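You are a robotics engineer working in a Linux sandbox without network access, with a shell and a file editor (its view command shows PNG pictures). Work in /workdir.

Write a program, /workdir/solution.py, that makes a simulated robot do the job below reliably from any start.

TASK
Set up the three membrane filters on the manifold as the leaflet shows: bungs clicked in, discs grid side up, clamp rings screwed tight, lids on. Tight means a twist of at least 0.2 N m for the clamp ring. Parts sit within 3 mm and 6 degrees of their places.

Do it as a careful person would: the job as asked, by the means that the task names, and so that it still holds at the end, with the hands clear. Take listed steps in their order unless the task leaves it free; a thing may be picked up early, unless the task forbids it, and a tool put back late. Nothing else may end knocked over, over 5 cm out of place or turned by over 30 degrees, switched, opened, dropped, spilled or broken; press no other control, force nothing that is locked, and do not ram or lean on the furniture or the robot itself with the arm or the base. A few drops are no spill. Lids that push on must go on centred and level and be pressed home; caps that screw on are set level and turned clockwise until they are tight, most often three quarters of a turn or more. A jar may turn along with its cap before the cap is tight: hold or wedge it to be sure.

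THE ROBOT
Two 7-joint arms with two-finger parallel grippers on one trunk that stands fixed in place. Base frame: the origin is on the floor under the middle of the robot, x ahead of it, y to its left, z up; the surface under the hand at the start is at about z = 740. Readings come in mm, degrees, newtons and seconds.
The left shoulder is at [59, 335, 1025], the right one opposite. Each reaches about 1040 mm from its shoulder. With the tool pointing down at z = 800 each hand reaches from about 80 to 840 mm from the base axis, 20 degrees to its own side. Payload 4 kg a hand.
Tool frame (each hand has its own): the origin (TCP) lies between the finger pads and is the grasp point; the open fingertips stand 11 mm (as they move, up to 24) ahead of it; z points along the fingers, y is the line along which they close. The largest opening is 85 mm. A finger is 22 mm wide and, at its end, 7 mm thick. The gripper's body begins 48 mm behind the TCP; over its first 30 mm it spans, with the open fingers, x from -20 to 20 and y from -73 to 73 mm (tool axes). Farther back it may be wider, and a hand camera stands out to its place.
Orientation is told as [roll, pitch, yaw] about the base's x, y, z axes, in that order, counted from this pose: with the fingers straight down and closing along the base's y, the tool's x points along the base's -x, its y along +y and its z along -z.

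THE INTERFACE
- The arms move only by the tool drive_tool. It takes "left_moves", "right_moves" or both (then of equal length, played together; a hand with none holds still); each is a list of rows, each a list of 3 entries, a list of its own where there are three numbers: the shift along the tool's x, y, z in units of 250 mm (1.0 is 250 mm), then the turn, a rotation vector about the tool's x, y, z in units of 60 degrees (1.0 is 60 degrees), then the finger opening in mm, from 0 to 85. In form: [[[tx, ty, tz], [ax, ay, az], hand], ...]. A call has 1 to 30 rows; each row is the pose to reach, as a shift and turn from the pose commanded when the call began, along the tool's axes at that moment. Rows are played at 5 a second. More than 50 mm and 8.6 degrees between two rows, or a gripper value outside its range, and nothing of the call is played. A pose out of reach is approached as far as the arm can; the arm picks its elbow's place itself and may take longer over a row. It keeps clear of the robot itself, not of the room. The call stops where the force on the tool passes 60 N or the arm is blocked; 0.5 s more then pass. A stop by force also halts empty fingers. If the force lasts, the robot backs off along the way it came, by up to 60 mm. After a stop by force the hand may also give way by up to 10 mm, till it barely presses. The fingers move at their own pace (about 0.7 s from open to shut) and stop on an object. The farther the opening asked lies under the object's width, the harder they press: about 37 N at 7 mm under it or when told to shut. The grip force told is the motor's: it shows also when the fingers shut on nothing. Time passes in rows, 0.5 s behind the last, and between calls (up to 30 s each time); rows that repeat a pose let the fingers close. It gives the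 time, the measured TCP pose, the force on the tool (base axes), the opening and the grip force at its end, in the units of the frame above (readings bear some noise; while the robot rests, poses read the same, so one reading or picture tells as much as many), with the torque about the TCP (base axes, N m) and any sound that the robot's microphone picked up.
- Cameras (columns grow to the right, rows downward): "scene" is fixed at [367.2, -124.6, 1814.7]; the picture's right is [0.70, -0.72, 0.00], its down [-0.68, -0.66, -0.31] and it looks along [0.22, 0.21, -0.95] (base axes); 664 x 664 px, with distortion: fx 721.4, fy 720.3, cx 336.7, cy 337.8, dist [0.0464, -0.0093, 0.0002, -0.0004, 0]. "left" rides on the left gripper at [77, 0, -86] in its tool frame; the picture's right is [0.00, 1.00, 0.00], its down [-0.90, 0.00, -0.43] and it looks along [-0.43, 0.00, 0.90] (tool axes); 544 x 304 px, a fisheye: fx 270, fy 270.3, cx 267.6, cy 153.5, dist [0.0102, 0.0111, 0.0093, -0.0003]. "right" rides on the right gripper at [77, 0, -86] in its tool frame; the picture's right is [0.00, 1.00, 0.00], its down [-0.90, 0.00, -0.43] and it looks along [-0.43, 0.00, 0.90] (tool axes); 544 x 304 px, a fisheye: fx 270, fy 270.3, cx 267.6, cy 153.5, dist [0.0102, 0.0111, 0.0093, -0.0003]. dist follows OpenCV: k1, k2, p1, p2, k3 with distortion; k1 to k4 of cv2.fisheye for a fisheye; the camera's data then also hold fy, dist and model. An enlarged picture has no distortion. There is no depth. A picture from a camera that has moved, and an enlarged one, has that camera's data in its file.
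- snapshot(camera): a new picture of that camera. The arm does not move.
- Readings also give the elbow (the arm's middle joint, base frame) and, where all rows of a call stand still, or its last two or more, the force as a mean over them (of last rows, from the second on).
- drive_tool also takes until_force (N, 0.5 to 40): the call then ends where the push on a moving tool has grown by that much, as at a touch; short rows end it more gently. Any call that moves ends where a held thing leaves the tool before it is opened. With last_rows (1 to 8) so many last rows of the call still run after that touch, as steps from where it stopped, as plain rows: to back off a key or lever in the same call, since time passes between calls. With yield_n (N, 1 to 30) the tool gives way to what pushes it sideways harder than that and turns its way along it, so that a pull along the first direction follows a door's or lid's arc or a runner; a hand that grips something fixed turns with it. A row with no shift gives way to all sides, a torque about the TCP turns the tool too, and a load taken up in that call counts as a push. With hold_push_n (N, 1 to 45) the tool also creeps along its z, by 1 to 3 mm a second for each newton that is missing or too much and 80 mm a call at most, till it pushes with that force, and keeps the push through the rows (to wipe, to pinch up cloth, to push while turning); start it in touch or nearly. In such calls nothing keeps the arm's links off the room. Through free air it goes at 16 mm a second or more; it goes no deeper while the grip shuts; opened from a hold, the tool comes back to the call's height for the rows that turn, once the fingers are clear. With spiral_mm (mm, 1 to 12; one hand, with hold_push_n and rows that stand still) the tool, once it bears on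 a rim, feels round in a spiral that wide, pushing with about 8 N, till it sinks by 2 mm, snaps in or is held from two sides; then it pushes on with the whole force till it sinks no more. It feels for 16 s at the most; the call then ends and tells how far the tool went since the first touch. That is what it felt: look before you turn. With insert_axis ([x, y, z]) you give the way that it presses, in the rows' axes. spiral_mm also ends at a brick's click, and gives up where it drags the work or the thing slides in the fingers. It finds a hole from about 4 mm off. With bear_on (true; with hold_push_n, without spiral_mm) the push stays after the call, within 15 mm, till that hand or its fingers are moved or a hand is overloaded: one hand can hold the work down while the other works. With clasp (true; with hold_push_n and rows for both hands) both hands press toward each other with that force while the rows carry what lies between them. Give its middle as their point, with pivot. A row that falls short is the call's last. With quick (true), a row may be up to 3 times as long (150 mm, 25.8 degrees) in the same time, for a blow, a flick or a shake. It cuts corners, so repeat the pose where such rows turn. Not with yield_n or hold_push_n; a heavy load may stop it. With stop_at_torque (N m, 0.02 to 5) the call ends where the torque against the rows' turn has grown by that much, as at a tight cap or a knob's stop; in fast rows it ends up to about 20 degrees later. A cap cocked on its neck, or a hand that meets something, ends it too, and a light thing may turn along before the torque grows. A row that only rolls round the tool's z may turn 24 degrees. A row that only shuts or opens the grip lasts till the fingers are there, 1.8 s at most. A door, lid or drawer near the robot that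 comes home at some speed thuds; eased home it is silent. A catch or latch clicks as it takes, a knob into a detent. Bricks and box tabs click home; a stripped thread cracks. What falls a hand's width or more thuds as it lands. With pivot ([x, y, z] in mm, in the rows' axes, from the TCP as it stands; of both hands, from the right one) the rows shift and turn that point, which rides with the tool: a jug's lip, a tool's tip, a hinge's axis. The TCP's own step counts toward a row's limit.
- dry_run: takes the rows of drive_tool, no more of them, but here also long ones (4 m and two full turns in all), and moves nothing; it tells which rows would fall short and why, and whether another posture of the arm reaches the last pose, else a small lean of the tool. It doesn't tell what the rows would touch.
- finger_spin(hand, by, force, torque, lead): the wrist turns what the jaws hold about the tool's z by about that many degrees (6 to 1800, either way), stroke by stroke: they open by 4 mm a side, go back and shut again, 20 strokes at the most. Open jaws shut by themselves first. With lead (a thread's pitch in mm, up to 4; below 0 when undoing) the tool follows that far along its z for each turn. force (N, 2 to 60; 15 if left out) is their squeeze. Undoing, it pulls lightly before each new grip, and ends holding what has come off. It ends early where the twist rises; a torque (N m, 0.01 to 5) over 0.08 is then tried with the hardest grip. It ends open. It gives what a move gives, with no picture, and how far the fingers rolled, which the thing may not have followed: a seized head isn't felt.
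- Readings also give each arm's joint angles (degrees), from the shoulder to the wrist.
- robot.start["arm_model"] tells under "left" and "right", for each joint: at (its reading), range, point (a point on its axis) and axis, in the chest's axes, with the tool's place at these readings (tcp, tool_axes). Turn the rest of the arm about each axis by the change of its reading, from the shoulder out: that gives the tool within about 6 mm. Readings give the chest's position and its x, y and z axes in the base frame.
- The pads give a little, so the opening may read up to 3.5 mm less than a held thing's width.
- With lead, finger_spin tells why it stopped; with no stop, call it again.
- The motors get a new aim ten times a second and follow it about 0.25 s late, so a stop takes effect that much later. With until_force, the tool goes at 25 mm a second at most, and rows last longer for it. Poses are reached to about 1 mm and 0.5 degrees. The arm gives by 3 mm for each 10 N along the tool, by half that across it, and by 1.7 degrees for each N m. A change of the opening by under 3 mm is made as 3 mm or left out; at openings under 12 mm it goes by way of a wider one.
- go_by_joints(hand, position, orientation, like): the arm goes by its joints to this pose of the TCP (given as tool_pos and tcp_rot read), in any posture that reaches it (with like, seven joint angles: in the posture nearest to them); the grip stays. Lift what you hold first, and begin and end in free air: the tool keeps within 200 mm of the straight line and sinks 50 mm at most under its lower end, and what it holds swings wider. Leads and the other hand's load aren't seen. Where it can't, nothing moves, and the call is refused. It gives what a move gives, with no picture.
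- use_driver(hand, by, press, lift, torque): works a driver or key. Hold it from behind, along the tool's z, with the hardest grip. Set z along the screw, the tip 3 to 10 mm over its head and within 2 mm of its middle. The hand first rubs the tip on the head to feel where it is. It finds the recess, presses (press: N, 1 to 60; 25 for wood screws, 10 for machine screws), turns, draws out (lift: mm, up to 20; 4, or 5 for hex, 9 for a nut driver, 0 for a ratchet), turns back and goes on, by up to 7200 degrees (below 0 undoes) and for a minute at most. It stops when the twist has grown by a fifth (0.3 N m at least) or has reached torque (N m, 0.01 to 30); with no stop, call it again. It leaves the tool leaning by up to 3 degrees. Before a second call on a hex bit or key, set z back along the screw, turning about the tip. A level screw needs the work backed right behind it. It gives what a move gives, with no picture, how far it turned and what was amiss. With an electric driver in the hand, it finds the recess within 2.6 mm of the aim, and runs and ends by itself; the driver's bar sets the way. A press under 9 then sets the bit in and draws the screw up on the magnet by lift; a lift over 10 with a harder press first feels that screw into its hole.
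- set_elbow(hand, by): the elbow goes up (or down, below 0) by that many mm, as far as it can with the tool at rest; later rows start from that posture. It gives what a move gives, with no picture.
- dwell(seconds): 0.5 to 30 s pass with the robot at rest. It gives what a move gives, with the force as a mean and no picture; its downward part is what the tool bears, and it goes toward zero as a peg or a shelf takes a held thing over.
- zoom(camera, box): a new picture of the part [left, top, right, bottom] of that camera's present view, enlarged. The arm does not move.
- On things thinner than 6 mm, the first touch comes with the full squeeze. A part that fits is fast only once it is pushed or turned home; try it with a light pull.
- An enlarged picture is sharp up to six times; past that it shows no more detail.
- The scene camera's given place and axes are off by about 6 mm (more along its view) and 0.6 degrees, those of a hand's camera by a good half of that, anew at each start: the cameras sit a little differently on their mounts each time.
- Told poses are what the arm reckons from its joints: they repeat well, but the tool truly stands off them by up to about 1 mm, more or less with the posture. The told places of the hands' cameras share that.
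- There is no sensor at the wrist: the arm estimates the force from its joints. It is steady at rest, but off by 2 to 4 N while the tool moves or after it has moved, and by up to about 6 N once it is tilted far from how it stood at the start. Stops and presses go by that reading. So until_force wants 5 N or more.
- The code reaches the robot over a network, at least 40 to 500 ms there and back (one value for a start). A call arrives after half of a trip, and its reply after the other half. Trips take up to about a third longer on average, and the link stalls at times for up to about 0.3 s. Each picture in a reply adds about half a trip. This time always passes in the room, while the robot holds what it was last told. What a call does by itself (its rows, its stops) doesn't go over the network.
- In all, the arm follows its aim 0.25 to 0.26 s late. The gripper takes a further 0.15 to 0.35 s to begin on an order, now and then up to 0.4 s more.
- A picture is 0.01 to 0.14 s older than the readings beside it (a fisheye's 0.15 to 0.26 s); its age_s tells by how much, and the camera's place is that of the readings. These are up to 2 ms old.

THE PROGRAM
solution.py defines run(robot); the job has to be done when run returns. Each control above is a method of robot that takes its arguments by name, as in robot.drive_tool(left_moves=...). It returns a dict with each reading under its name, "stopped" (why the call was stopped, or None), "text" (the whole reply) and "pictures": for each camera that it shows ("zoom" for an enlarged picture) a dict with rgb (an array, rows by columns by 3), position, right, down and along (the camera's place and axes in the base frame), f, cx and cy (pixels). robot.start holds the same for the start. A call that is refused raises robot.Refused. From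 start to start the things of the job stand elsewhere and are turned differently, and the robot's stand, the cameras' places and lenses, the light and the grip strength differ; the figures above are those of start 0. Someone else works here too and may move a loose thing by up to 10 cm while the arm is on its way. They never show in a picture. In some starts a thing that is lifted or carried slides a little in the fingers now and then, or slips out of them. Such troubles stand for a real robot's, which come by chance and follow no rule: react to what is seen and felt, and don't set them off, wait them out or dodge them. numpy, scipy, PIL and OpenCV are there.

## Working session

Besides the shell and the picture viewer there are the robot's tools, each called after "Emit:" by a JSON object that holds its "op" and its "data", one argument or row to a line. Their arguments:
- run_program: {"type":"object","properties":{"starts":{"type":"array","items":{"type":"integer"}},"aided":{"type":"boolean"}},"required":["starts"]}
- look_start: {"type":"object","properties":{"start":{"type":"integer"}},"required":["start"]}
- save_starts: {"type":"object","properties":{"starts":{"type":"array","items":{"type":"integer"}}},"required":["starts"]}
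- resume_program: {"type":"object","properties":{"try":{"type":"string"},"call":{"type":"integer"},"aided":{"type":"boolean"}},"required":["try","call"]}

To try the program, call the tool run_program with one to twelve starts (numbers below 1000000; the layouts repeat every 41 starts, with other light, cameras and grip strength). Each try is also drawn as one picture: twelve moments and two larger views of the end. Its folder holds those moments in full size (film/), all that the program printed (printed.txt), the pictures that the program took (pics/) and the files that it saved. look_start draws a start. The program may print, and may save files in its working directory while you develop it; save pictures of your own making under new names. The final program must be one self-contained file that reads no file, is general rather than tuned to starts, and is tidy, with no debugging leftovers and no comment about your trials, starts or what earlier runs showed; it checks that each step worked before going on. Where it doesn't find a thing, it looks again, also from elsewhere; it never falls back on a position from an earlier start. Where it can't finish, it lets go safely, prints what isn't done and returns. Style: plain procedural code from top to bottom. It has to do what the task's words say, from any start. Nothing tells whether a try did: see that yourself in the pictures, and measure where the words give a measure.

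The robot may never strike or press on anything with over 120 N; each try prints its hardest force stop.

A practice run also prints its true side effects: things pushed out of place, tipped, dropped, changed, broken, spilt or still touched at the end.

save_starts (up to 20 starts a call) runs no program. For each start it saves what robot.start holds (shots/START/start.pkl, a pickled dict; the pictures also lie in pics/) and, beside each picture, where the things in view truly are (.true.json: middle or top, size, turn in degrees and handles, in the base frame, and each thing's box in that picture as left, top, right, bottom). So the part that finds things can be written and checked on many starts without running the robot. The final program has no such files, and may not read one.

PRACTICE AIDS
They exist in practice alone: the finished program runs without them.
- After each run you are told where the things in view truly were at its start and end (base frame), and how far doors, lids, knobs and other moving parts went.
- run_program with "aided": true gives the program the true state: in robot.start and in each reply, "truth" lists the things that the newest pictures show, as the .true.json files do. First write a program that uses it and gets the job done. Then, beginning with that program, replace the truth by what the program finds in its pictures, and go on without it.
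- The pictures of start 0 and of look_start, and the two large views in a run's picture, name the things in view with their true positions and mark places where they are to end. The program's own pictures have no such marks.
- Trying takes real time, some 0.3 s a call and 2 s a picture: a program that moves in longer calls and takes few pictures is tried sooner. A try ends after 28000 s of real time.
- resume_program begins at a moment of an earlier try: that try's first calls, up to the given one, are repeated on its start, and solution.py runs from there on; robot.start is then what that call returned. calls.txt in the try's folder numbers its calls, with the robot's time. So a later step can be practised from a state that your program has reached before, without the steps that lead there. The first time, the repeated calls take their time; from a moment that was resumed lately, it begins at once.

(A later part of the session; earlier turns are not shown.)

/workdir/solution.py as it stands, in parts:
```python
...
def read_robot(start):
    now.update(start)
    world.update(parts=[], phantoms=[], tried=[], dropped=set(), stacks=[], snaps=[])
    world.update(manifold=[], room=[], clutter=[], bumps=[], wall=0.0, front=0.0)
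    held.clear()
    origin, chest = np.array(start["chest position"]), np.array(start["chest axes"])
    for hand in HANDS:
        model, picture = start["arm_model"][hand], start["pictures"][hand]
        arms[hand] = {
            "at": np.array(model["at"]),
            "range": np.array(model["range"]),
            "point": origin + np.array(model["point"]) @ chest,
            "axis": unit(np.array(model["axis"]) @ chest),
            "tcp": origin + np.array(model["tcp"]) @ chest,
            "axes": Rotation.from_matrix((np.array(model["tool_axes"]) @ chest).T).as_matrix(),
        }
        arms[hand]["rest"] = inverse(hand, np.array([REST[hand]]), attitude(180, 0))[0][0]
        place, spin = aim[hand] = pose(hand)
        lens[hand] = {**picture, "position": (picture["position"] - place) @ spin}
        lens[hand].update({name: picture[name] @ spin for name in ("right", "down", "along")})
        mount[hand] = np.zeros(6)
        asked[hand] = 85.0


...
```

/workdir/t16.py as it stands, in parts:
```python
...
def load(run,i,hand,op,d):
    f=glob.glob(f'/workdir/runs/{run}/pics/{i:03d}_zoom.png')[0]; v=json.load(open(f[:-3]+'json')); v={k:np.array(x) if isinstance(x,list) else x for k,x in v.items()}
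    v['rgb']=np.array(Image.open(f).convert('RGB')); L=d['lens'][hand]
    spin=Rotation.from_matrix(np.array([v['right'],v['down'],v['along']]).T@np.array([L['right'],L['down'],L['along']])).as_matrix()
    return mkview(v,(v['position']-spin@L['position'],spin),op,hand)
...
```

Emit:
{"op": "run_program", "data": {
  "starts": [906043,936640,863329,353351,788508,842611,508767,588542,947220,389806,671151,994421]
}}

```text
start 906043: the program ran to its end; ended at 1458 s after 857 calls; force stops 0; side effects: none; picture: runs/043_start906043/film.png
truly, at the start (base frame, mm): filter manifold middle [533.0, 90.0, 774.0], turned -89.0 degrees; filter holder middle [329.0, 445.0, 769.0], turned 34.0 degrees; membrane disc middle [268.0, 299.0, 758.0], turned -100.0 degrees; filter funnel middle [533.0, -164.0, 772.0], turned -177.0 degrees; funnel lid middle [275.0, 201.0, 754.0], turned 16.0 degrees; filter holder middle [622.0, 415.0, 769.0], turned 9.0 degrees; membrane disc middle [338.0, 286.0, 758.0], turned -100.0 degrees; filter funnel middle [374.0, -232.0, 772.0], turned 85.0 degrees; funnel lid middle [347.0, 110.0, 754.0], turned -79.0 degrees; filter holder middle [548.0, 402.0, 769.0], turned 103.0 degrees; membrane disc middle [409.0, 274.0, 758.0], turned -100.0 degrees; filter funnel middle [295.0, -161.0, 772.0], turned -163.0 degrees; funnel lid middle [424.0, -50.0, 754.0], turned 167.0 degrees; rubber bung middle [523.0, 307.0, 753.0], turned 113.0 degrees; clamp ring middle [554.0, -264.0, 750.0], turned 111.0 degrees; rubber bung middle [286.0, -75.0, 753.0], turned -106.0 degrees
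truly, at the end (base frame, mm): filter manifold middle [533.0, 90.0, 774.0], turned -89.0 degrees; filter holder middle [535.0, -5.0, 825.0], turned -58.0 degrees; filter funnel middle [533.0, 185.0, 886.0], turned 88.0 degrees; funnel lid middle [535.0, -5.0, 925.0], turned 76.0 degrees; filter holder middle [533.0, 90.0, 825.0], turned 54.0 degrees; filter funnel middle [535.0, -5.0, 886.0], turned 56.0 degrees; funnel lid middle [533.0, 185.0, 925.0], turned -64.0 degrees; filter holder middle [532.0, 185.0, 825.0], turned 25.0 degrees; filter funnel middle [534.0, 90.0, 886.0], turned -76.0 degrees; funnel lid middle [534.0, 90.0, 925.0], turned 138.0 degrees; rubber bung middle [532.0, 185.0, 807.0], turned 142.0 degrees; clamp ring middle [535.0, -5.0, 852.0], turned -26.0 degrees; rubber bung middle [535.0, -5.0, 807.0], turned -80.0 degrees; clamp ring middle [533.0, 90.0, 852.0], turned -158.0 degrees; rubber bung middle [533.0, 90.0, 807.0], turned 99.0 degrees; clamp ring middle [532.0, 185.0, 852.0], turned -22.0 degrees
All three filters are set up.

start 936640: the program ran to its end; ended at 1620 s after 857 calls; force stops 0; side effects: none; picture: runs/043_start936640/film.png
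truly, at the start (base frame, mm): filter manifold middle [530.0, 139.0, 774.0], turned 89.0 degrees; filter holder middle [576.0, 407.0, 769.0], turned 155.0 degrees; membrane disc middle [289.0, 296.0, 758.0], turned -88.0 degrees; filter funnel middle [498.0, -94.0, 772.0], turned 173.0 degrees; funnel lid middle [267.0, 93.0, 754.0], turned 80.0 degrees; filter holder middle [382.0, 428.0, 769.0], turned -89.0 degrees; membrane disc middle [361.0, 298.0, 758.0], turned -88.0 degrees; filter funnel middle [335.0, -229.0, 772.0], turned -69.0 degrees; funnel lid middle [412.0, 129.0, 754.0], turned 65.0 degrees; filter holder middle [467.0, 442.0, 769.0], turned 36.0 degrees; membrane disc middle [433.0, 301.0, 758.0], turned -88.0 degrees; filter funnel middle [561.0, -195.0, 772.0], turned -77.0 degrees; funnel lid middle [382.0, -137.0, 754.0], turned 136.0 degrees; rubber bung middle [261.0, 454.0, 753.0], turned 148.0 degrees; clamp ring middle [289.0, -130.0, 750.0], turned 143.0 degrees; rubber bung middle [421.0, 65.0, 753.0], turned 90.0 degrees
truly, at the end (base frame, mm): filter manifold middle [530.0, 139.0, 774.0], turned 89.0 degrees; filter holder middle [531.0, 233.0, 825.0], turned 68.0 degrees; filter funnel middle [531.0, 234.0, 886.0], turned -109.0 degrees; funnel lid middle [530.0, 138.0, 925.0], turned 95.0 degrees; filter holder middle [527.0, 44.0, 825.0], turned -158.0 degrees; membrane disc middle [529.0, 138.0, 853.0], turned -175.0 degrees; filter funnel middle [527.0, 43.0, 886.0], turned -53.0 degrees; funnel lid middle [532.0, 233.0, 925.0], turned 109.0 degrees; filter holder middle [529.0, 139.0, 825.0], turned -9.0 degrees; filter funnel middle [529.0, 138.0, 886.0], turned 24.0 degrees; funnel lid middle [527.0, 43.0, 925.0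], turned 150.0 degrees; rubber bung middle [528.0, 44.0, 807.0], turned 103.0 degrees; clamp ring middle [527.0, 44.0, 852.0], turned 89.0 degrees; rubber bung middle [531.0, 234.0, 807.0], turned 117.0 degrees; clamp ring middle [529.0, 139.0, 852.0], turned -30.0 degrees; rubber bung middle [530.0, 139.0, 807.0], turned 151.0 degrees
All three filters are set up.

start 863329: the program ran to its end; ended at 1624 s after 940 calls; force stops 0; side effects: none; picture: runs/043_start863329/film.png
truly, at the start (base frame, mm): filter manifold middle [745.0, 99.0, 774.0], turned -92.0 degrees; filter holder middle [484.0, 365.0, 774.0], turned -91.0 degrees; membrane disc middle [455.0, 278.0, 758.0], turned -88.0 degrees; filter funnel middle [601.0, -119.0, 772.0], turned 19.0 degrees; funnel lid middle [485.0, 121.0, 754.0], turned -100.0 degrees; filter holder middle [845.0, 335.0, 769.0], turned -161.0 degrees; membrane disc middle [526.0, 281.0, 758.0], turned -88.0 degrees; filter funnel middle [748.0, -125.0, 772.0], turned 43.0 degrees; funnel lid middle [463.0, 443.0, 754.0], turned 32.0 degrees; filter holder middle [519.0, 198.0, 769.0], turned -161.0 degrees; membrane disc middle [598.0, 283.0, 758.0], turned -88.0 degrees; filter funnel middle [507.0, -213.0, 772.0], turned 93.0 degrees; funnel lid middle [609.0, 214.0, 754.0], turned -110.0 degrees; rubber bung middle [573.0, 79.0, 753.0], turned -118.0 degrees; clamp ring middle [493.0, -50.0, 750.0], turned -171.0 degrees; rubber bung middle [578.0, -31.0, 753.0], turned -56.0 degrees
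truly, at the end (base frame, mm): filter manifold middle [745.0, 99.0, 774.0], turned -92.0 degrees; filter holder middle [743.0, 4.0, 825.0], turned 96.0 degrees; filter funnel middle [745.0, 99.0, 886.0], turned -34.0 degrees; funnel lid middle [745.0, 99.0, 925.0], turned -25.0 degrees; filter holder middle [748.0, 194.0, 825.0], turned 127.0 degrees; membrane disc middle [746.0, 99.0, 853.0], turned 144.0 degrees; filter funnel middle [748.0, 194.0, 886.0], turned -122.0 degrees; funnel lid middle [744.0, 4.0, 925.0], turned -119.0 degrees; filter holder middle [745.0, 99.0, 825.0], turned 99.0 degrees; membrane disc middle [748.0, 194.0, 853.0], turned 168.0 degrees; filter funnel middle [744.0, 4.0, 886.0], turned 175.0 degrees; funnel lid middle [748.0, 194.0, 925.0], turned -140.0 degrees; rubber bung middle [748.0, 194.0, 807.0], turned -101.0 degrees; clamp ring middle [745.0, 99.0, 852.0], turned 163.0 degrees; rubber bung middle [745.0, 99.0, 807.0], turned -41.0 degrees; clamp ring middle [743.0, 4.0, 852.0], turned 119.0 degrees
All three filters are set up.

start 353351: the program ran to its end; ended at 1334 s after 864 calls; force stops 0; side effects: none; picture: runs/043_start353351/film.png
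truly, at the start (base frame, mm): filter manifold middle [635.0, 119.0, 774.0], turned -90.0 degrees; filter holder middle [396.0, 445.0, 769.0], turned -110.0 degrees; membrane disc middle [348.0, 288.0, 758.0], turned -83.0 degrees; filter funnel middle [373.0, -236.0, 772.0], turned 167.0 degrees; funnel lid middle [349.0, 70.0, 754.0], turned 122.0 degrees; filter holder middle [683.0, 364.0, 769.0], turned 75.0 degrees; membrane disc middle [419.0, 296.0, 758.0], turned -83.0 degrees; filter funnel middle [397.0, -150.0, 772.0], turned 58.0 degrees; funnel lid middle [477.0, 126.0, 754.0], turned -152.0 degrees; filter holder middle [565.0, 445.0, 769.0], turned -155.0 degrees; membrane disc middle [491.0, 305.0, 758.0], turned -83.0 degrees; filter funnel middle [634.0, -216.0, 772.0], turned -5.0 degrees; funnel lid middle [493.0, 18.0, 754.0], turned -98.0 degrees; rubber bung middle [549.0, 122.0, 753.0], turned -110.0 degrees; clamp ring middle [384.0, -44.0, 750.0], turned 111.0 degrees; rubber bung middle [398.0, 166.0, 753.0], turned 94.0 degrees
truly, at the end (base frame, mm): filter manifold middle [635.0, 119.0, 774.0], turned -90.0 degrees; filter holder middle [635.0, 25.0, 825.0], turned 124.0 degrees; filter funnel middle [635.0, 24.0, 886.0], turned 33.0 degrees; funnel lid middle [636.0, 24.0, 925.0], turned 137.0 degrees; filter holder middle [635.0, 215.0, 825.0], turned -17.0 degrees; filter funnel middle [635.0, 120.0, 886.0], turned 122.0 degrees; funnel lid middle [636.0, 214.0, 925.0], turned -137.0 degrees; filter holder middle [635.0, 120.0, 825.0], turned 126.0 degrees; membrane disc middle [635.0, 215.0, 853.0], turned -172.0 degrees; filter funnel middle [635.0, 215.0, 886.0], turned 51.0 degrees; funnel lid middle [636.0, 119.0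, 925.0], turned -83.0 degrees; rubber bung middle [635.0, 119.0, 807.0], turned -97.0 degrees; clamp ring middle [635.0, 25.0, 852.0], turned 60.0 degrees; rubber bung middle [635.0, 24.0, 807.0], turned 91.0 degrees; clamp ring middle [635.0, 120.0, 852.0], turned -152.0 degrees; rubber bung middle [635.0, 214.0, 807.0], turned -65.0 degrees
All three filters are set up.

start 788508: the program ran to its end; ended at 1670 s after 936 calls; force stops 0; side effects: none; picture: runs/043_start788508/film.png
truly, at the start (base frame, mm): filter manifold middle [549.0, 124.0, 774.0], turned -91.0 degrees; filter holder middle [274.0, 461.0, 769.0], turned 126.0 degrees; membrane disc middle [303.0, 264.0, 758.0], turned -87.0 degrees; filter funnel middle [388.0, -216.0, 772.0], turned -103.0 degrees; funnel lid middle [424.0, 138.0, 754.0], turned 3.0 degrees; filter holder middle [530.0, 340.0, 769.0], turned -177.0 degrees; membrane disc middle [374.0, 267.0, 758.0], turned -87.0 degrees; filter funnel middle [600.0, -274.0, 772.0], turned 7.0 degrees; funnel lid middle [481.0, -130.0, 754.0], turned 170.0 degrees; filter holder middle [635.0, 369.0, 769.0], turned -101.0 degrees; membrane disc middle [446.0, 271.0, 758.0], turned -87.0 degrees; filter funnel middle [295.0, -87.0, 772.0], turned -128.0 degrees; funnel lid middle [378.0, -116.0, 754.0], turned -116.0 degrees; rubber bung middle [414.0, 450.0, 753.0], turned -41.0 degrees; clamp ring middle [284.0, -176.0, 750.0], turned 17.0 degrees; rubber bung middle [330.0, 199.0, 753.0], turned -162.0 degrees
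truly, at the end (base frame, mm): filter manifold middle [549.0, 124.0, 774.0], turned -91.0 degrees; filter holder middle [549.0, 29.0, 825.0], turned 119.0 degrees; filter funnel middle [550.0, 124.0, 886.0], turned -13.0 degrees; funnel lid middle [551.0, 219.0, 925.0], turned 34.0 degrees; filter holder middle [550.0, 219.0, 825.0], turned 158.0 degrees; membrane disc middle [550.0, 124.0, 853.0], turned -153.0 degrees; filter funnel middle [548.0, 29.0, 886.0], turned 90.0 degrees; funnel lid middle [550.0, 124.0, 925.0], turned -160.0 degrees; filter holder middle [549.0, 124.0, 825.0], turned 179.0 degrees; membrane disc middle [550.0, 219.0, 853.0], turned -156.0 degrees; filter funnel middle [551.0, 219.0, 886.0], turned 166.0 degrees; funnel lid middle [549.0, 29.0, 925.0], turned -116.0 degrees; rubber bung middle [549.0, 29.0, 807.0], turned -31.0 degrees; clamp ring middle [549.0, 29.0, 852.0], turned -79.0 degrees; rubber bung middle [550.0, 219.0, 807.0], turned -144.0 degrees; clamp ring middle [550.0, 219.0, 852.0], turned 61.0 degrees
All three filters are set up.

start 842611: the program ran to its end; ended at 1322 s after 853 calls; force stops 0; side effects: none; picture: runs/043_start842611/film.png
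truly, at the start (base frame, mm): filter manifold middle [584.0, 163.0, 774.0], turned -91.0 degrees; filter holder middle [321.0, 410.0, 774.0], turned -90.0 degrees; membrane disc middle [314.0, 342.0, 758.0], turned -92.0 degrees; filter funnel middle [329.0, -182.0, 772.0], turned -47.0 degrees; funnel lid middle [467.0, 28.0, 754.0], turned 64.0 degrees; filter holder middle [623.0, 398.0, 769.0], turned -148.0 degrees; membrane disc middle [386.0, 340.0, 758.0], turned -92.0 degrees; filter funnel middle [453.0, 156.0, 772.0], turned -1.0 degrees; funnel lid middle [360.0, 139.0, 754.0], turned -132.0 degrees; filter holder middle [590.0, 492.0, 769.0], turned 75.0 degrees; membrane disc middle [458.0, 338.0, 758.0], turned -92.0 degrees; filter funnel middle [592.0, -80.0, 772.0], turned -2.0 degrees; funnel lid middle [416.0, -88.0, 754.0], turned 125.0 degrees; rubber bung middle [339.0, 273.0, 753.0], turned 97.0 degrees; clamp ring middle [511.0, -74.0, 750.0], turned 165.0 degrees; rubber bung middle [400.0, 492.0, 753.0], turned -42.0 degrees
truly, at the end (base frame, mm): filter manifold middle [584.0, 163.0, 774.0], turned -91.0 degrees; filter holder middle [582.0, 68.0, 825.0], turned 169.0 degrees; filter funnel middle [583.0, 68.0, 886.0], turned -103.0 degrees; funnel lid middle [584.0, 162.0, 925.0], turned 79.0 degrees; filter holder middle [585.0, 257.0, 825.0], turned -175.0 degrees; filter funnel middle [585.0, 257.0, 886.0], turned 48.0 degrees; funnel lid middle [585.0, 257.0, 925.0], turned -117.0 degrees; filter holder middle [583.0, 162.0, 825.0], turned 75.0 degrees; membrane disc middle [585.0, 257.0, 853.0], turned -119.0 degrees; filter funnel middle [584.0, 162.0, 886.0], turned 110.0 degrees; funnel lid middle [583.0, 68.0, 925.0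], turned 140.0 degrees; rubber bung middle [584.0, 163.0, 807.0], turned 96.0 degrees; clamp ring middle [583.0, 162.0, 852.0], turned 119.0 degrees; rubber bung middle [582.0, 68.0, 807.0], turned -32.0 degrees; clamp ring middle [582.0, 68.0, 852.0], turned -90.0 degrees; rubber bung middle [585.0, 258.0, 807.0], turned 98.0 degrees
All three filters are set up.

start 508767: the program ran to its end; ended at 1724 s after 992 calls; force stops 0; side effects: none; picture: runs/043_start508767/film.png
truly, at the start (base frame, mm): filter manifold middle [546.0, 76.0, 774.0], turned -94.0 degrees; filter holder middle [296.0, 372.0, 774.0], turned -90.0 degrees; membrane disc middle [289.0, 280.0, 758.0], turned -82.0 degrees; filter funnel middle [483.0, -158.0, 772.0], turned 6.0 degrees; funnel lid middle [320.0, 194.0, 754.0], turned 179.0 degrees; filter holder middle [328.0, 449.0, 769.0], turned -68.0 degrees; membrane disc middle [360.0, 290.0, 758.0], turned -82.0 degrees; filter funnel middle [259.0, -206.0, 772.0], turned 16.0 degrees; funnel lid middle [411.0, 95.0, 754.0], turned -103.0 degrees; filter holder middle [440.0, 465.0, 769.0], turned 150.0 degrees; membrane disc middle [431.0, 299.0, 758.0], turned -82.0 degrees; filter funnel middle [362.0, -178.0, 772.0], turned 9.0 degrees; funnel lid middle [426.0, 14.0, 754.0], turned -11.0 degrees; rubber bung middle [245.0, 202.0, 753.0], turned 63.0 degrees; clamp ring middle [277.0, -95.0, 750.0], turned 102.0 degrees; rubber bung middle [411.0, 176.0, 753.0], turned -103.0 degrees
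truly, at the end (base frame, mm): filter manifold middle [546.0, 76.0, 774.0], turned -94.0 degrees; filter holder middle [546.0, 76.0, 825.0], turned 158.0 degrees; membrane disc middle [546.0, 76.0, 853.0], turned -164.0 degrees; filter funnel middle [552.0, 170.0, 886.0], turned -145.0 degrees; funnel lid middle [540.0, -18.0, 925.0], turned -121.0 degrees; filter holder middle [540.0, -19.0, 825.0], turned -172.0 degrees; membrane disc middle [551.0, 170.0, 853.0], turned -161.0 degrees; filter funnel middle [540.0, -18.0, 886.0], turned -13.0 degrees; funnel lid middle [552.0, 171.0, 925.0], turned -72.0 degrees; filter holder middle [551.0, 170.0, 825.0], turned 84.0 degrees; filter funnel middle [547.0, 76.0, 886.0], turned -89.0 degrees; funnel lid middle [547.0, 76.0, 925.0], turned 25.0 degrees; rubber bung middle [540.0, -19.0, 807.0], turned 55.0 degrees; clamp ring middle [540.0, -19.0, 852.0], turned -19.0 degrees; rubber bung middle [552.0, 171.0, 807.0], turned -89.0 degrees; clamp ring middle [546.0, 76.0, 852.0], turned -152.0 degrees
All three filters are set up.

start 588542: the program ran to its end; ended at 1428 s after 853 calls; force stops 0; side effects: none; picture: runs/043_start588542/film.png
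truly, at the start (base frame, mm): filter manifold middle [531.0, 103.0, 774.0], turned -84.0 degrees; filter holder middle [318.0, 449.0, 769.0], turned -12.0 degrees; membrane disc middle [273.0, 290.0, 758.0], turned -90.0 degrees; filter funnel middle [382.0, -146.0, 772.0], turned -14.0 degrees; funnel lid middle [261.0, 132.0, 754.0], turned -2.0 degrees; filter holder middle [462.0, 468.0, 769.0], turned -103.0 degrees; membrane disc middle [345.0, 290.0, 758.0], turned -90.0 degrees; filter funnel middle [258.0, -221.0, 772.0], turned -119.0 degrees; funnel lid middle [374.0, 62.0, 754.0], turned -11.0 degrees; filter holder middle [657.0, 365.0, 769.0], turned -11.0 degrees; membrane disc middle [417.0, 290.0, 758.0], turned -90.0 degrees; filter funnel middle [474.0, -188.0, 772.0], turned 12.0 degrees; funnel lid middle [397.0, -40.0, 754.0], turned 157.0 degrees; rubber bung middle [242.0, 209.0, 753.0], turned 155.0 degrees; clamp ring middle [282.0, -45.0, 750.0], turned 96.0 degrees; rubber bung middle [342.0, 172.0, 753.0], turned -47.0 degrees
truly, at the end (base frame, mm): filter manifold middle [531.0, 103.0, 774.0], turned -84.0 degrees; filter holder middle [540.0, 8.0, 825.0], turned -62.0 degrees; filter funnel middle [522.0, 197.0, 886.0], turned -29.0 degrees; funnel lid middle [541.0, 10.0, 925.0], turned -32.0 degrees; filter holder middle [531.0, 102.0, 825.0], turned -151.0 degrees; filter funnel middle [540.0, 9.0, 886.0], turned 70.0 degrees; funnel lid middle [522.0, 197.0, 925.0], turned 19.0 degrees; filter holder middle [521.0, 197.0, 825.0], turned -174.0 degrees; filter funnel middle [531.0, 103.0, 886.0], turned -40.0 degrees; funnel lid middle [532.0, 103.0, 925.0], turned 157.0 degrees; rubber bung middle [540.0, 8.0, 807.0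], turned 154.0 degrees; clamp ring middle [540.0, 8.0, 852.0], turned 62.0 degrees; rubber bung middle [531.0, 103.0, 807.0], turned -51.0 degrees; clamp ring middle [531.0, 102.0, 852.0], turned -175.0 degrees; rubber bung middle [522.0, 197.0, 807.0], turned 142.0 degrees; clamp ring middle [521.0, 197.0, 852.0], turned -109.0 degrees
All three filters are set up.

start 947220: the program ran to its end; ended at 1545 s after 867 calls; force stops 0; side effects: none; picture: runs/043_start947220/film.png
truly, at the start (base frame, mm): filter manifold middle [646.0, 86.0, 774.0], turned -89.0 degrees; filter holder middle [519.0, 214.0, 769.0], turned -79.0 degrees; membrane disc middle [352.0, 291.0, 758.0], turned -84.0 degrees; filter funnel middle [533.0, 107.0, 772.0], turned -113.0 degrees; funnel lid middle [409.0, 197.0, 754.0], turned 176.0 degrees; filter holder middle [721.0, 366.0, 769.0], turned 4.0 degrees; membrane disc middle [423.0, 299.0, 758.0], turned -84.0 degrees; filter funnel middle [544.0, 1.0, 772.0], turned -165.0 degrees; funnel lid middle [439.0, -48.0, 754.0], turned 100.0 degrees; filter holder middle [620.0, 419.0, 769.0], turned -47.0 degrees; membrane disc middle [495.0, 307.0, 758.0], turned -84.0 degrees; filter funnel middle [731.0, -199.0, 772.0], turned -21.0 degrees; funnel lid middle [416.0, -212.0, 754.0], turned -92.0 degrees; rubber bung middle [461.0, 129.0, 753.0], turned -89.0 degrees; clamp ring middle [357.0, -106.0, 750.0], turned -99.0 degrees; rubber bung middle [493.0, 475.0, 753.0], turned 66.0 degrees
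truly, at the end (base frame, mm): filter manifold middle [646.0, 86.0, 774.0], turned -89.0 degrees; filter holder middle [644.0, 181.0, 825.0], turned 172.0 degrees; filter funnel middle [644.0, 181.0, 886.0], turned 125.0 degrees; funnel lid middle [644.0, 181.0, 925.0], turned 176.0 degrees; filter holder middle [646.0, 86.0, 825.0], turned 147.0 degrees; filter funnel middle [646.0, 86.0, 886.0], turned -31.0 degrees; funnel lid middle [646.0, 85.0, 925.0], turned 115.0 degrees; filter holder middle [647.0, -9.0, 825.0], turned -128.0 degrees; membrane disc middle [644.0, 181.0, 853.0], turned 155.0 degrees; filter funnel middle [647.0, -9.0, 886.0], turned -87.0 degrees; funnel lid middle [647.0, -9.0, 925.0], turned 14.0 degrees; rubber bung middle [644.0, 181.0, 807.0], turned -77.0 degrees; clamp ring middle [647.0, -9.0, 852.0], turned -45.0 degrees; rubber bung middle [647.0, -9.0, 807.0], turned 18.0 degrees; clamp ring middle [646.0, 86.0, 852.0], turned -143.0 degrees; rubber bung middle [646.0, 86.0, 807.0], turned 128.0 degrees
All three filters are set up.

start 389806: the program ran to its end; ended at 1476 s after 899 calls; force stops 0; side effects: none; picture: runs/043_start389806/film.png
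truly, at the start (base frame, mm): filter manifold middle [659.0, 85.0, 774.0], turned -91.0 degrees; filter holder middle [380.0, 454.0, 769.0], turned 158.0 degrees; membrane disc middle [374.0, 261.0, 758.0], turned -84.0 degrees; filter funnel middle [379.0, -192.0, 772.0], turned -113.0 degrees; funnel lid middle [377.0, 13.0, 754.0], turned 176.0 degrees; filter holder middle [550.0, 467.0, 769.0], turned -147.0 degrees; membrane disc middle [446.0, 269.0, 758.0], turned -84.0 degrees; filter funnel middle [643.0, -185.0, 772.0], turned -42.0 degrees; funnel lid middle [547.0, 48.0, 754.0], turned -33.0 degrees; filter holder middle [710.0, 358.0, 769.0], turned 179.0 degrees; membrane disc middle [518.0, 277.0, 758.0], turned -84.0 degrees; filter funnel middle [561.0, -150.0, 772.0], turned -94.0 degrees; funnel lid middle [559.0, -54.0, 754.0], turned -86.0 degrees; rubber bung middle [366.0, 126.0, 753.0], turned -129.0 degrees; clamp ring middle [477.0, -174.0, 750.0], turned 129.0 degrees; rubber bung middle [553.0, 179.0, 753.0], turned 87.0 degrees
truly, at the end (base frame, mm): filter manifold middle [659.0, 85.0, 774.0], turned -91.0 degrees; filter holder middle [656.0, -10.0, 825.0], turned 24.0 degrees; filter funnel middle [657.0, -10.0, 886.0], turned -51.0 degrees; funnel lid middle [657.0, -10.0, 925.0], turned 116.0 degrees; filter holder middle [659.0, 85.0, 825.0], turned 98.0 degrees; filter funnel middle [659.0, 85.0, 886.0], turned -160.0 degrees; funnel lid middle [661.0, 181.0, 925.0], turned 12.0 degrees; filter holder middle [661.0, 181.0, 825.0], turned -111.0 degrees; membrane disc middle [661.0, 180.0, 853.0], turned -163.0 degrees; filter funnel middle [661.0, 181.0, 886.0], turned -152.0 degrees; funnel lid middle [660.0, 85.0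, 925.0], turned -56.0 degrees; rubber bung middle [657.0, -10.0, 807.0], turned -160.0 degrees; clamp ring middle [659.0, 85.0, 852.0], turned 90.0 degrees; rubber bung middle [661.0, 180.0, 807.0], turned 86.0 degrees; clamp ring middle [661.0, 181.0, 852.0], turned 119.0 degrees; rubber bung middle [659.0, 85.0, 807.0], turned -45.0 degrees
All three filters are set up.

start 671151: the program ran to its end; ended at 1359 s after 874 calls; force stops 0; side effects: none; picture: runs/043_start671151/film.png
truly, at the start (base frame, mm): filter manifold middle [519.0, 94.0, 774.0], turned -90.0 degrees; filter holder middle [457.0, 463.0, 769.0], turned -125.0 degrees; membrane disc middle [275.0, 301.0, 758.0], turned -95.0 degrees; filter funnel middle [261.0, -230.0, 772.0], turned -127.0 degrees; funnel lid middle [320.0, 222.0, 754.0], turned -66.0 degrees; filter holder middle [346.0, 426.0, 769.0], turned 23.0 degrees; membrane disc middle [347.0, 294.0, 758.0], turned -95.0 degrees; filter funnel middle [423.0, -226.0, 772.0], turned -35.0 degrees; funnel lid middle [314.0, 112.0, 754.0], turned -133.0 degrees; filter holder middle [574.0, 429.0, 769.0], turned 68.0 degrees; membrane disc middle [419.0, 288.0, 758.0], turned -95.0 degrees; filter funnel middle [402.0, -100.0, 772.0], turned 140.0 degrees; funnel lid middle [393.0, -11.0, 754.0], turned 125.0 degrees; rubber bung middle [230.0, 197.0, 753.0], turned -124.0 degrees; clamp ring middle [271.0, -87.0, 750.0], turned -49.0 degrees; rubber bung middle [414.0, 132.0, 753.0], turned -54.0 degrees
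truly, at the end (base frame, mm): filter manifold middle [519.0, 94.0, 774.0], turned -90.0 degrees; filter holder middle [519.0, -1.0, 825.0], turned 146.0 degrees; filter funnel middle [520.0, -1.0, 886.0], turned -117.0 degrees; funnel lid middle [520.0, 188.0, 925.0], turned -66.0 degrees; filter holder middle [519.0, 94.0, 825.0], turned 0.0 degrees; membrane disc middle [519.0, 93.0, 853.0], turned -149.0 degrees; filter funnel middle [519.0, 94.0, 886.0], turned -113.0 degrees; funnel lid middle [521.0, -1.0, 925.0], turned -163.0 degrees; filter holder middle [519.0, 188.0, 825.0], turned 70.0 degrees; filter funnel middle [519.0, 188.0, 886.0], turned 142.0 degrees; funnel lid middle [520.0, 94.0, 925.0], turned 125.0 degrees; rubber bung middle [519.0, -1.0, 807.0], turned -111.0 degrees; clamp ring middle [519.0, -1.0, 852.0], turned -92.0 degrees; rubber bung middle [519.0, 94.0, 807.0], turned -56.0 degrees; clamp ring middle [519.0, 94.0, 852.0], turned -94.0 degrees; rubber bung middle [519.0, 189.0, 807.0], turned -157.0 degrees
All three filters are set up.

start 994421: the program ran to its end; ended at 1347 s after 862 calls; force stops 0; side effects: none; picture: runs/043_start994421/film.png
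truly, at the start (base frame, mm): filter manifold middle [633.0, 116.0, 774.0], turned -86.0 degrees; filter holder middle [658.0, 376.0, 769.0], turned -47.0 degrees; membrane disc middle [355.0, 264.0, 758.0], turned -80.0 degrees; filter funnel middle [507.0, -198.0, 772.0], turned 90.0 degrees; funnel lid middle [396.0, 101.0, 754.0], turned 10.0 degrees; filter holder middle [396.0, 372.0, 774.0], turned -179.0 degrees; membrane disc middle [426.0, 277.0, 758.0], turned -80.0 degrees; filter funnel middle [640.0, -123.0, 772.0], turned -169.0 degrees; funnel lid middle [518.0, 172.0, 754.0], turned 37.0 degrees; filter holder middle [487.0, 457.0, 769.0], turned -40.0 degrees; membrane disc middle [497.0, 290.0, 758.0], turned -80.0 degrees; filter funnel middle [682.0, -222.0, 772.0], turned 70.0 degrees; funnel lid middle [461.0, 27.0, 754.0], turned -88.0 degrees; rubber bung middle [374.0, 179.0, 753.0], turned 48.0 degrees; clamp ring middle [387.0, -155.0, 750.0], turned -87.0 degrees; rubber bung middle [528.0, 28.0, 753.0], turned -159.0 degrees
truly, at the end (base frame, mm): filter manifold middle [633.0, 116.0, 774.0], turned -86.0 degrees; filter holder middle [626.0, 211.0, 825.0], turned -176.0 degrees; filter funnel middle [633.0, 116.0, 886.0], turned -95.0 degrees; funnel lid middle [641.0, 21.0, 925.0], turned 9.0 degrees; filter holder middle [633.0, 116.0, 825.0], turned 58.0 degrees; filter funnel middle [626.0, 211.0, 886.0], turned 20.0 degrees; funnel lid middle [626.0, 211.0, 925.0], turned 82.0 degrees; filter holder middle [640.0, 22.0, 825.0], turned -87.0 degrees; membrane disc middle [626.0, 211.0, 853.0], turned 153.0 degrees; filter funnel middle [641.0, 21.0, 886.0], turned -21.0 degrees; funnel lid middle [634.0, 116.0, 925.0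], turned -73.0 degrees; rubber bung middle [633.0, 116.0, 807.0], turned 60.0 degrees; clamp ring middle [640.0, 22.0, 852.0], turned 17.0 degrees; rubber bung middle [626.0, 211.0, 807.0], turned -147.0 degrees; clamp ring middle [626.0, 211.0, 852.0], turned 67.0 degrees; rubber bung middle [640.0, 22.0, 807.0], turned -170.0 degrees
All three filters are set up.
```

```bash
cd /workdir; python3 - <<'E'
import glob,cv2,numpy as np,os,json
M={906043:(533,90,-89),936640:(530,139,89),863329:(745,99,-92),353351:(635,119,-90),788508:(549,124,-91),842611:(584,163,-91),508767:(546,76,-94),588542:(531,103,-84),947220:(646,86,-89),389806:(659,85,-91),671151:(519,94,-90),994421:(633,116,-86)}
ims=[];ends=[];rows=[]
num=lambda f:int(os.path.basename(f).split('_')[0])
for s,(x,y,a) in M.items():
    d=f'runs/043_start{s}'
    im=cv2.imread(sorted(glob.glob(d+'/film/*.png'))[-1]); h,w=im.shape[:2]
    im=cv2.resize(im[:,(w-h)//2:(w+h)//2],(340,340),interpolation=cv2.INTER_AREA); cv2.putText(im,str(s),(4,18),0,0.6,(0,0,255),2); ends.append(im)
    al=sorted(glob.glob(d+'/pics/*.png'),key=num)[3:]
    st=[i for i in range(len(al)) if 'left' in al[i] and (i==0 or 'left' not in al[i-1])][2:]
    print(s,len(st),end='; ')
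    for i in st:
        r=[]
        for f in al[i-3:i]+al[i+9:i+15]:
            im=cv2.resize(cv2.imread(f),(150,150),interpolation=cv2.INTER_AREA); cv2.putText(im,f"{s} {num(f)}",(2,12),0,0.4,(0,0,255),1); r.append(im)
        r.insert(3,np.zeros((150,12,3),np.uint8)); rows.append(np.hstack(r))
    data=[(f,cv2.imread(f),json.load(open(f[:-3]+'json'))) for f in al if 'zoom' in f]
    for k in (-1,0,1):
        P=np.array([x+95*k*np.cos(np.radians(a)),y+95*k*np.sin(np.radians(a)),856.]); best=None
        for f,im,c in data:
            d=P-np.array(c['position']); z=d@np.array(c['along'])
            if z<50: continue
            u,v=c['cx']+c['f']*(d@c['right'])/z,c['cy']+c['f']*(d@c['down'])/z; r=c['f']/z
            h,w=im.shape[:2]
            if abs(u-w/2)>w*.2 or abs(v-h/2)>h*.3: continue
            p=cv2.getRectSubPix(im,(int(16*r),int(16*r)),(u,v)); p=cv2.resize(p,(80,80)).astype(np.float32); g=p.mean(2)
            if np.mean(g<0.85*cv2.dilate(cv2.blur(g,(3,3)),np.ones((9,9))))>0.15 and np.median(g)>110 and np.median(p[...,2]-p[...,0])<45:
                best=f,cv2.getRectSubPix(im,(int(70*r),int(70*r)),(u,v))
        im=cv2.resize(best[1],(113,113),interpolation=cv2.INTER_AREA) if best else np.zeros((113,113,3),np.uint8)
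        cv2.putText(im,f"{s}",(2,12),0,0.4,(0,0,255),1); ims.append(im)
A=np.vstack([np.hstack(ends[i:i+4]) for i in (0,4,8)]); B=np.vstack([np.hstack(ims[i:i+12]) for i in range(0,36,12)])
cv2.imwrite('m1.png',np.vstack([A[:,:B.shape[1]],B])); cv2.imwrite('m2.png',np.vstack(rows))
E
echo; cmp solution.py runs/043_start994421/solution.py && cmp solution.py runs/040_start210757/solution.py && echo "deliverable = tested program"
```

```text
906043 0; 936640 0; 863329 0; 353351 0; 788508 1; 842611 0; 508767 2; 588542 0; 947220 0; 389806 0; 671151 0; 994421 0; 
deliverable = tested program
```

View /workdir/m1.png

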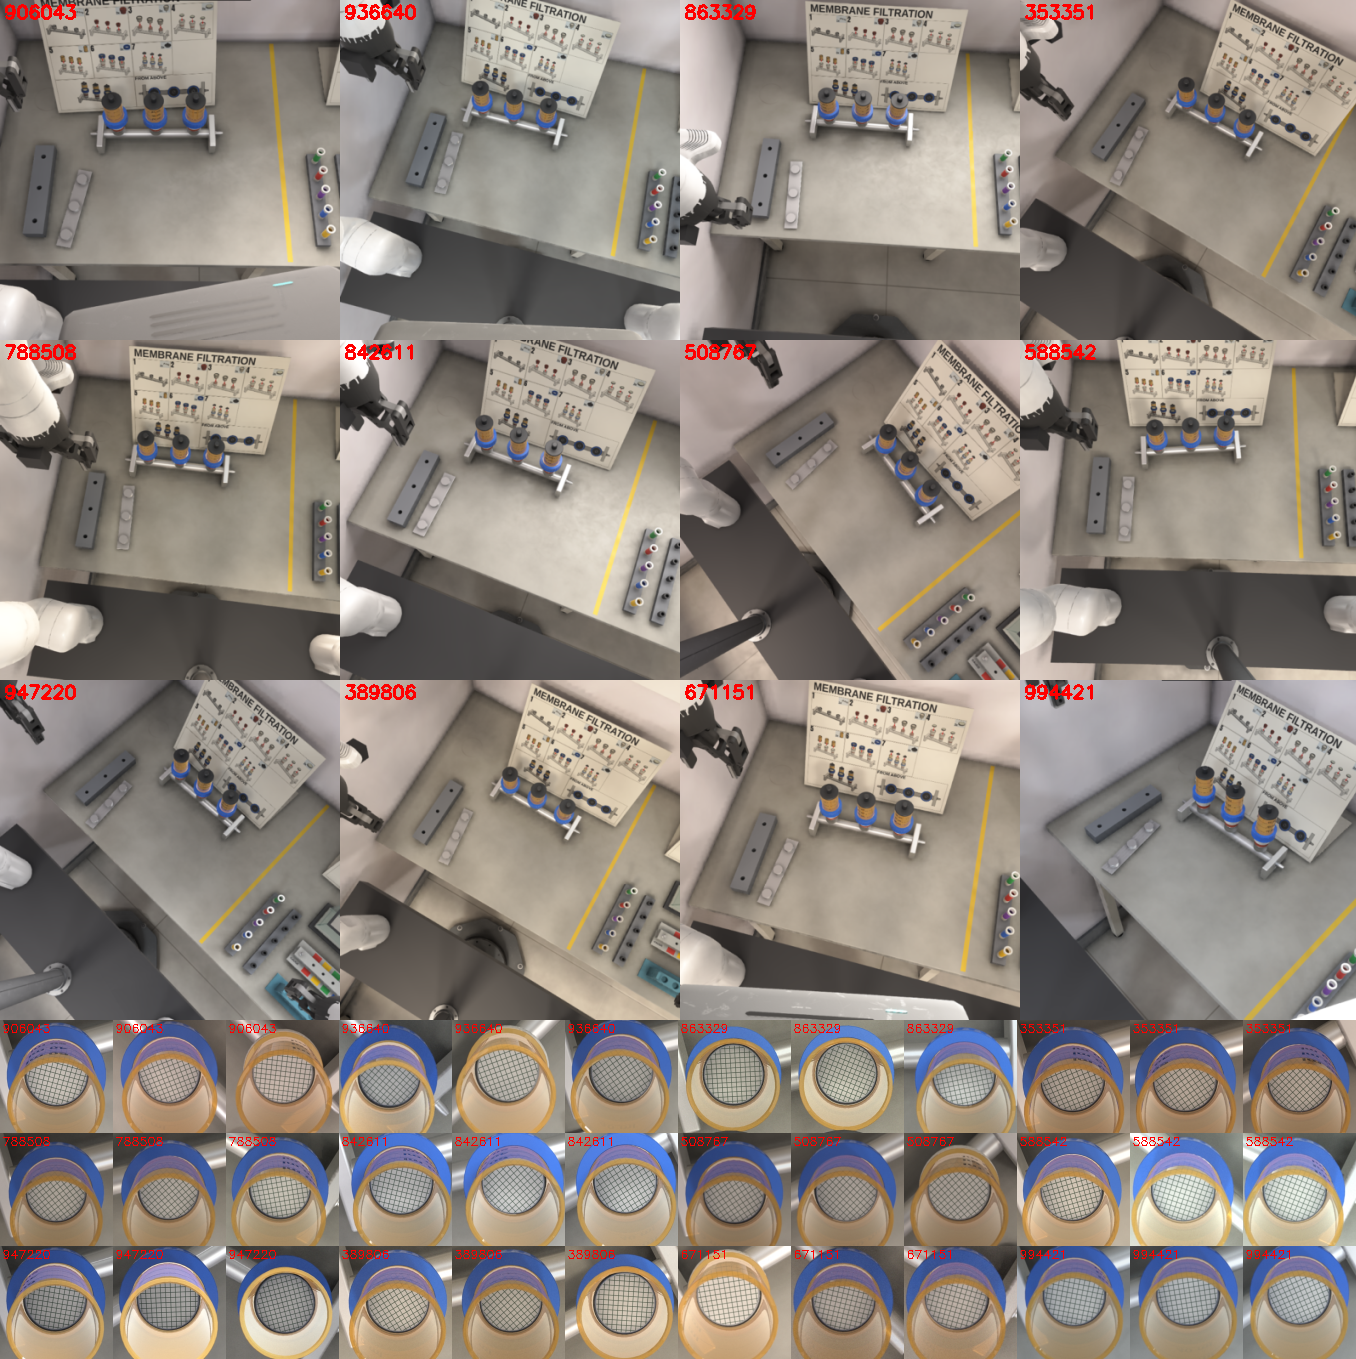

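View /workdir/m2.png

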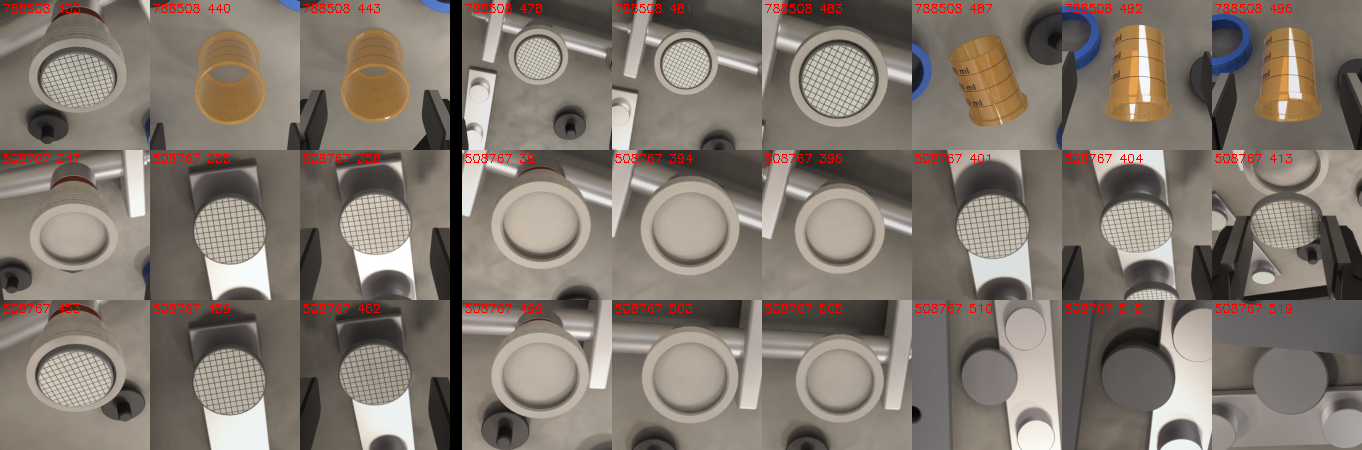

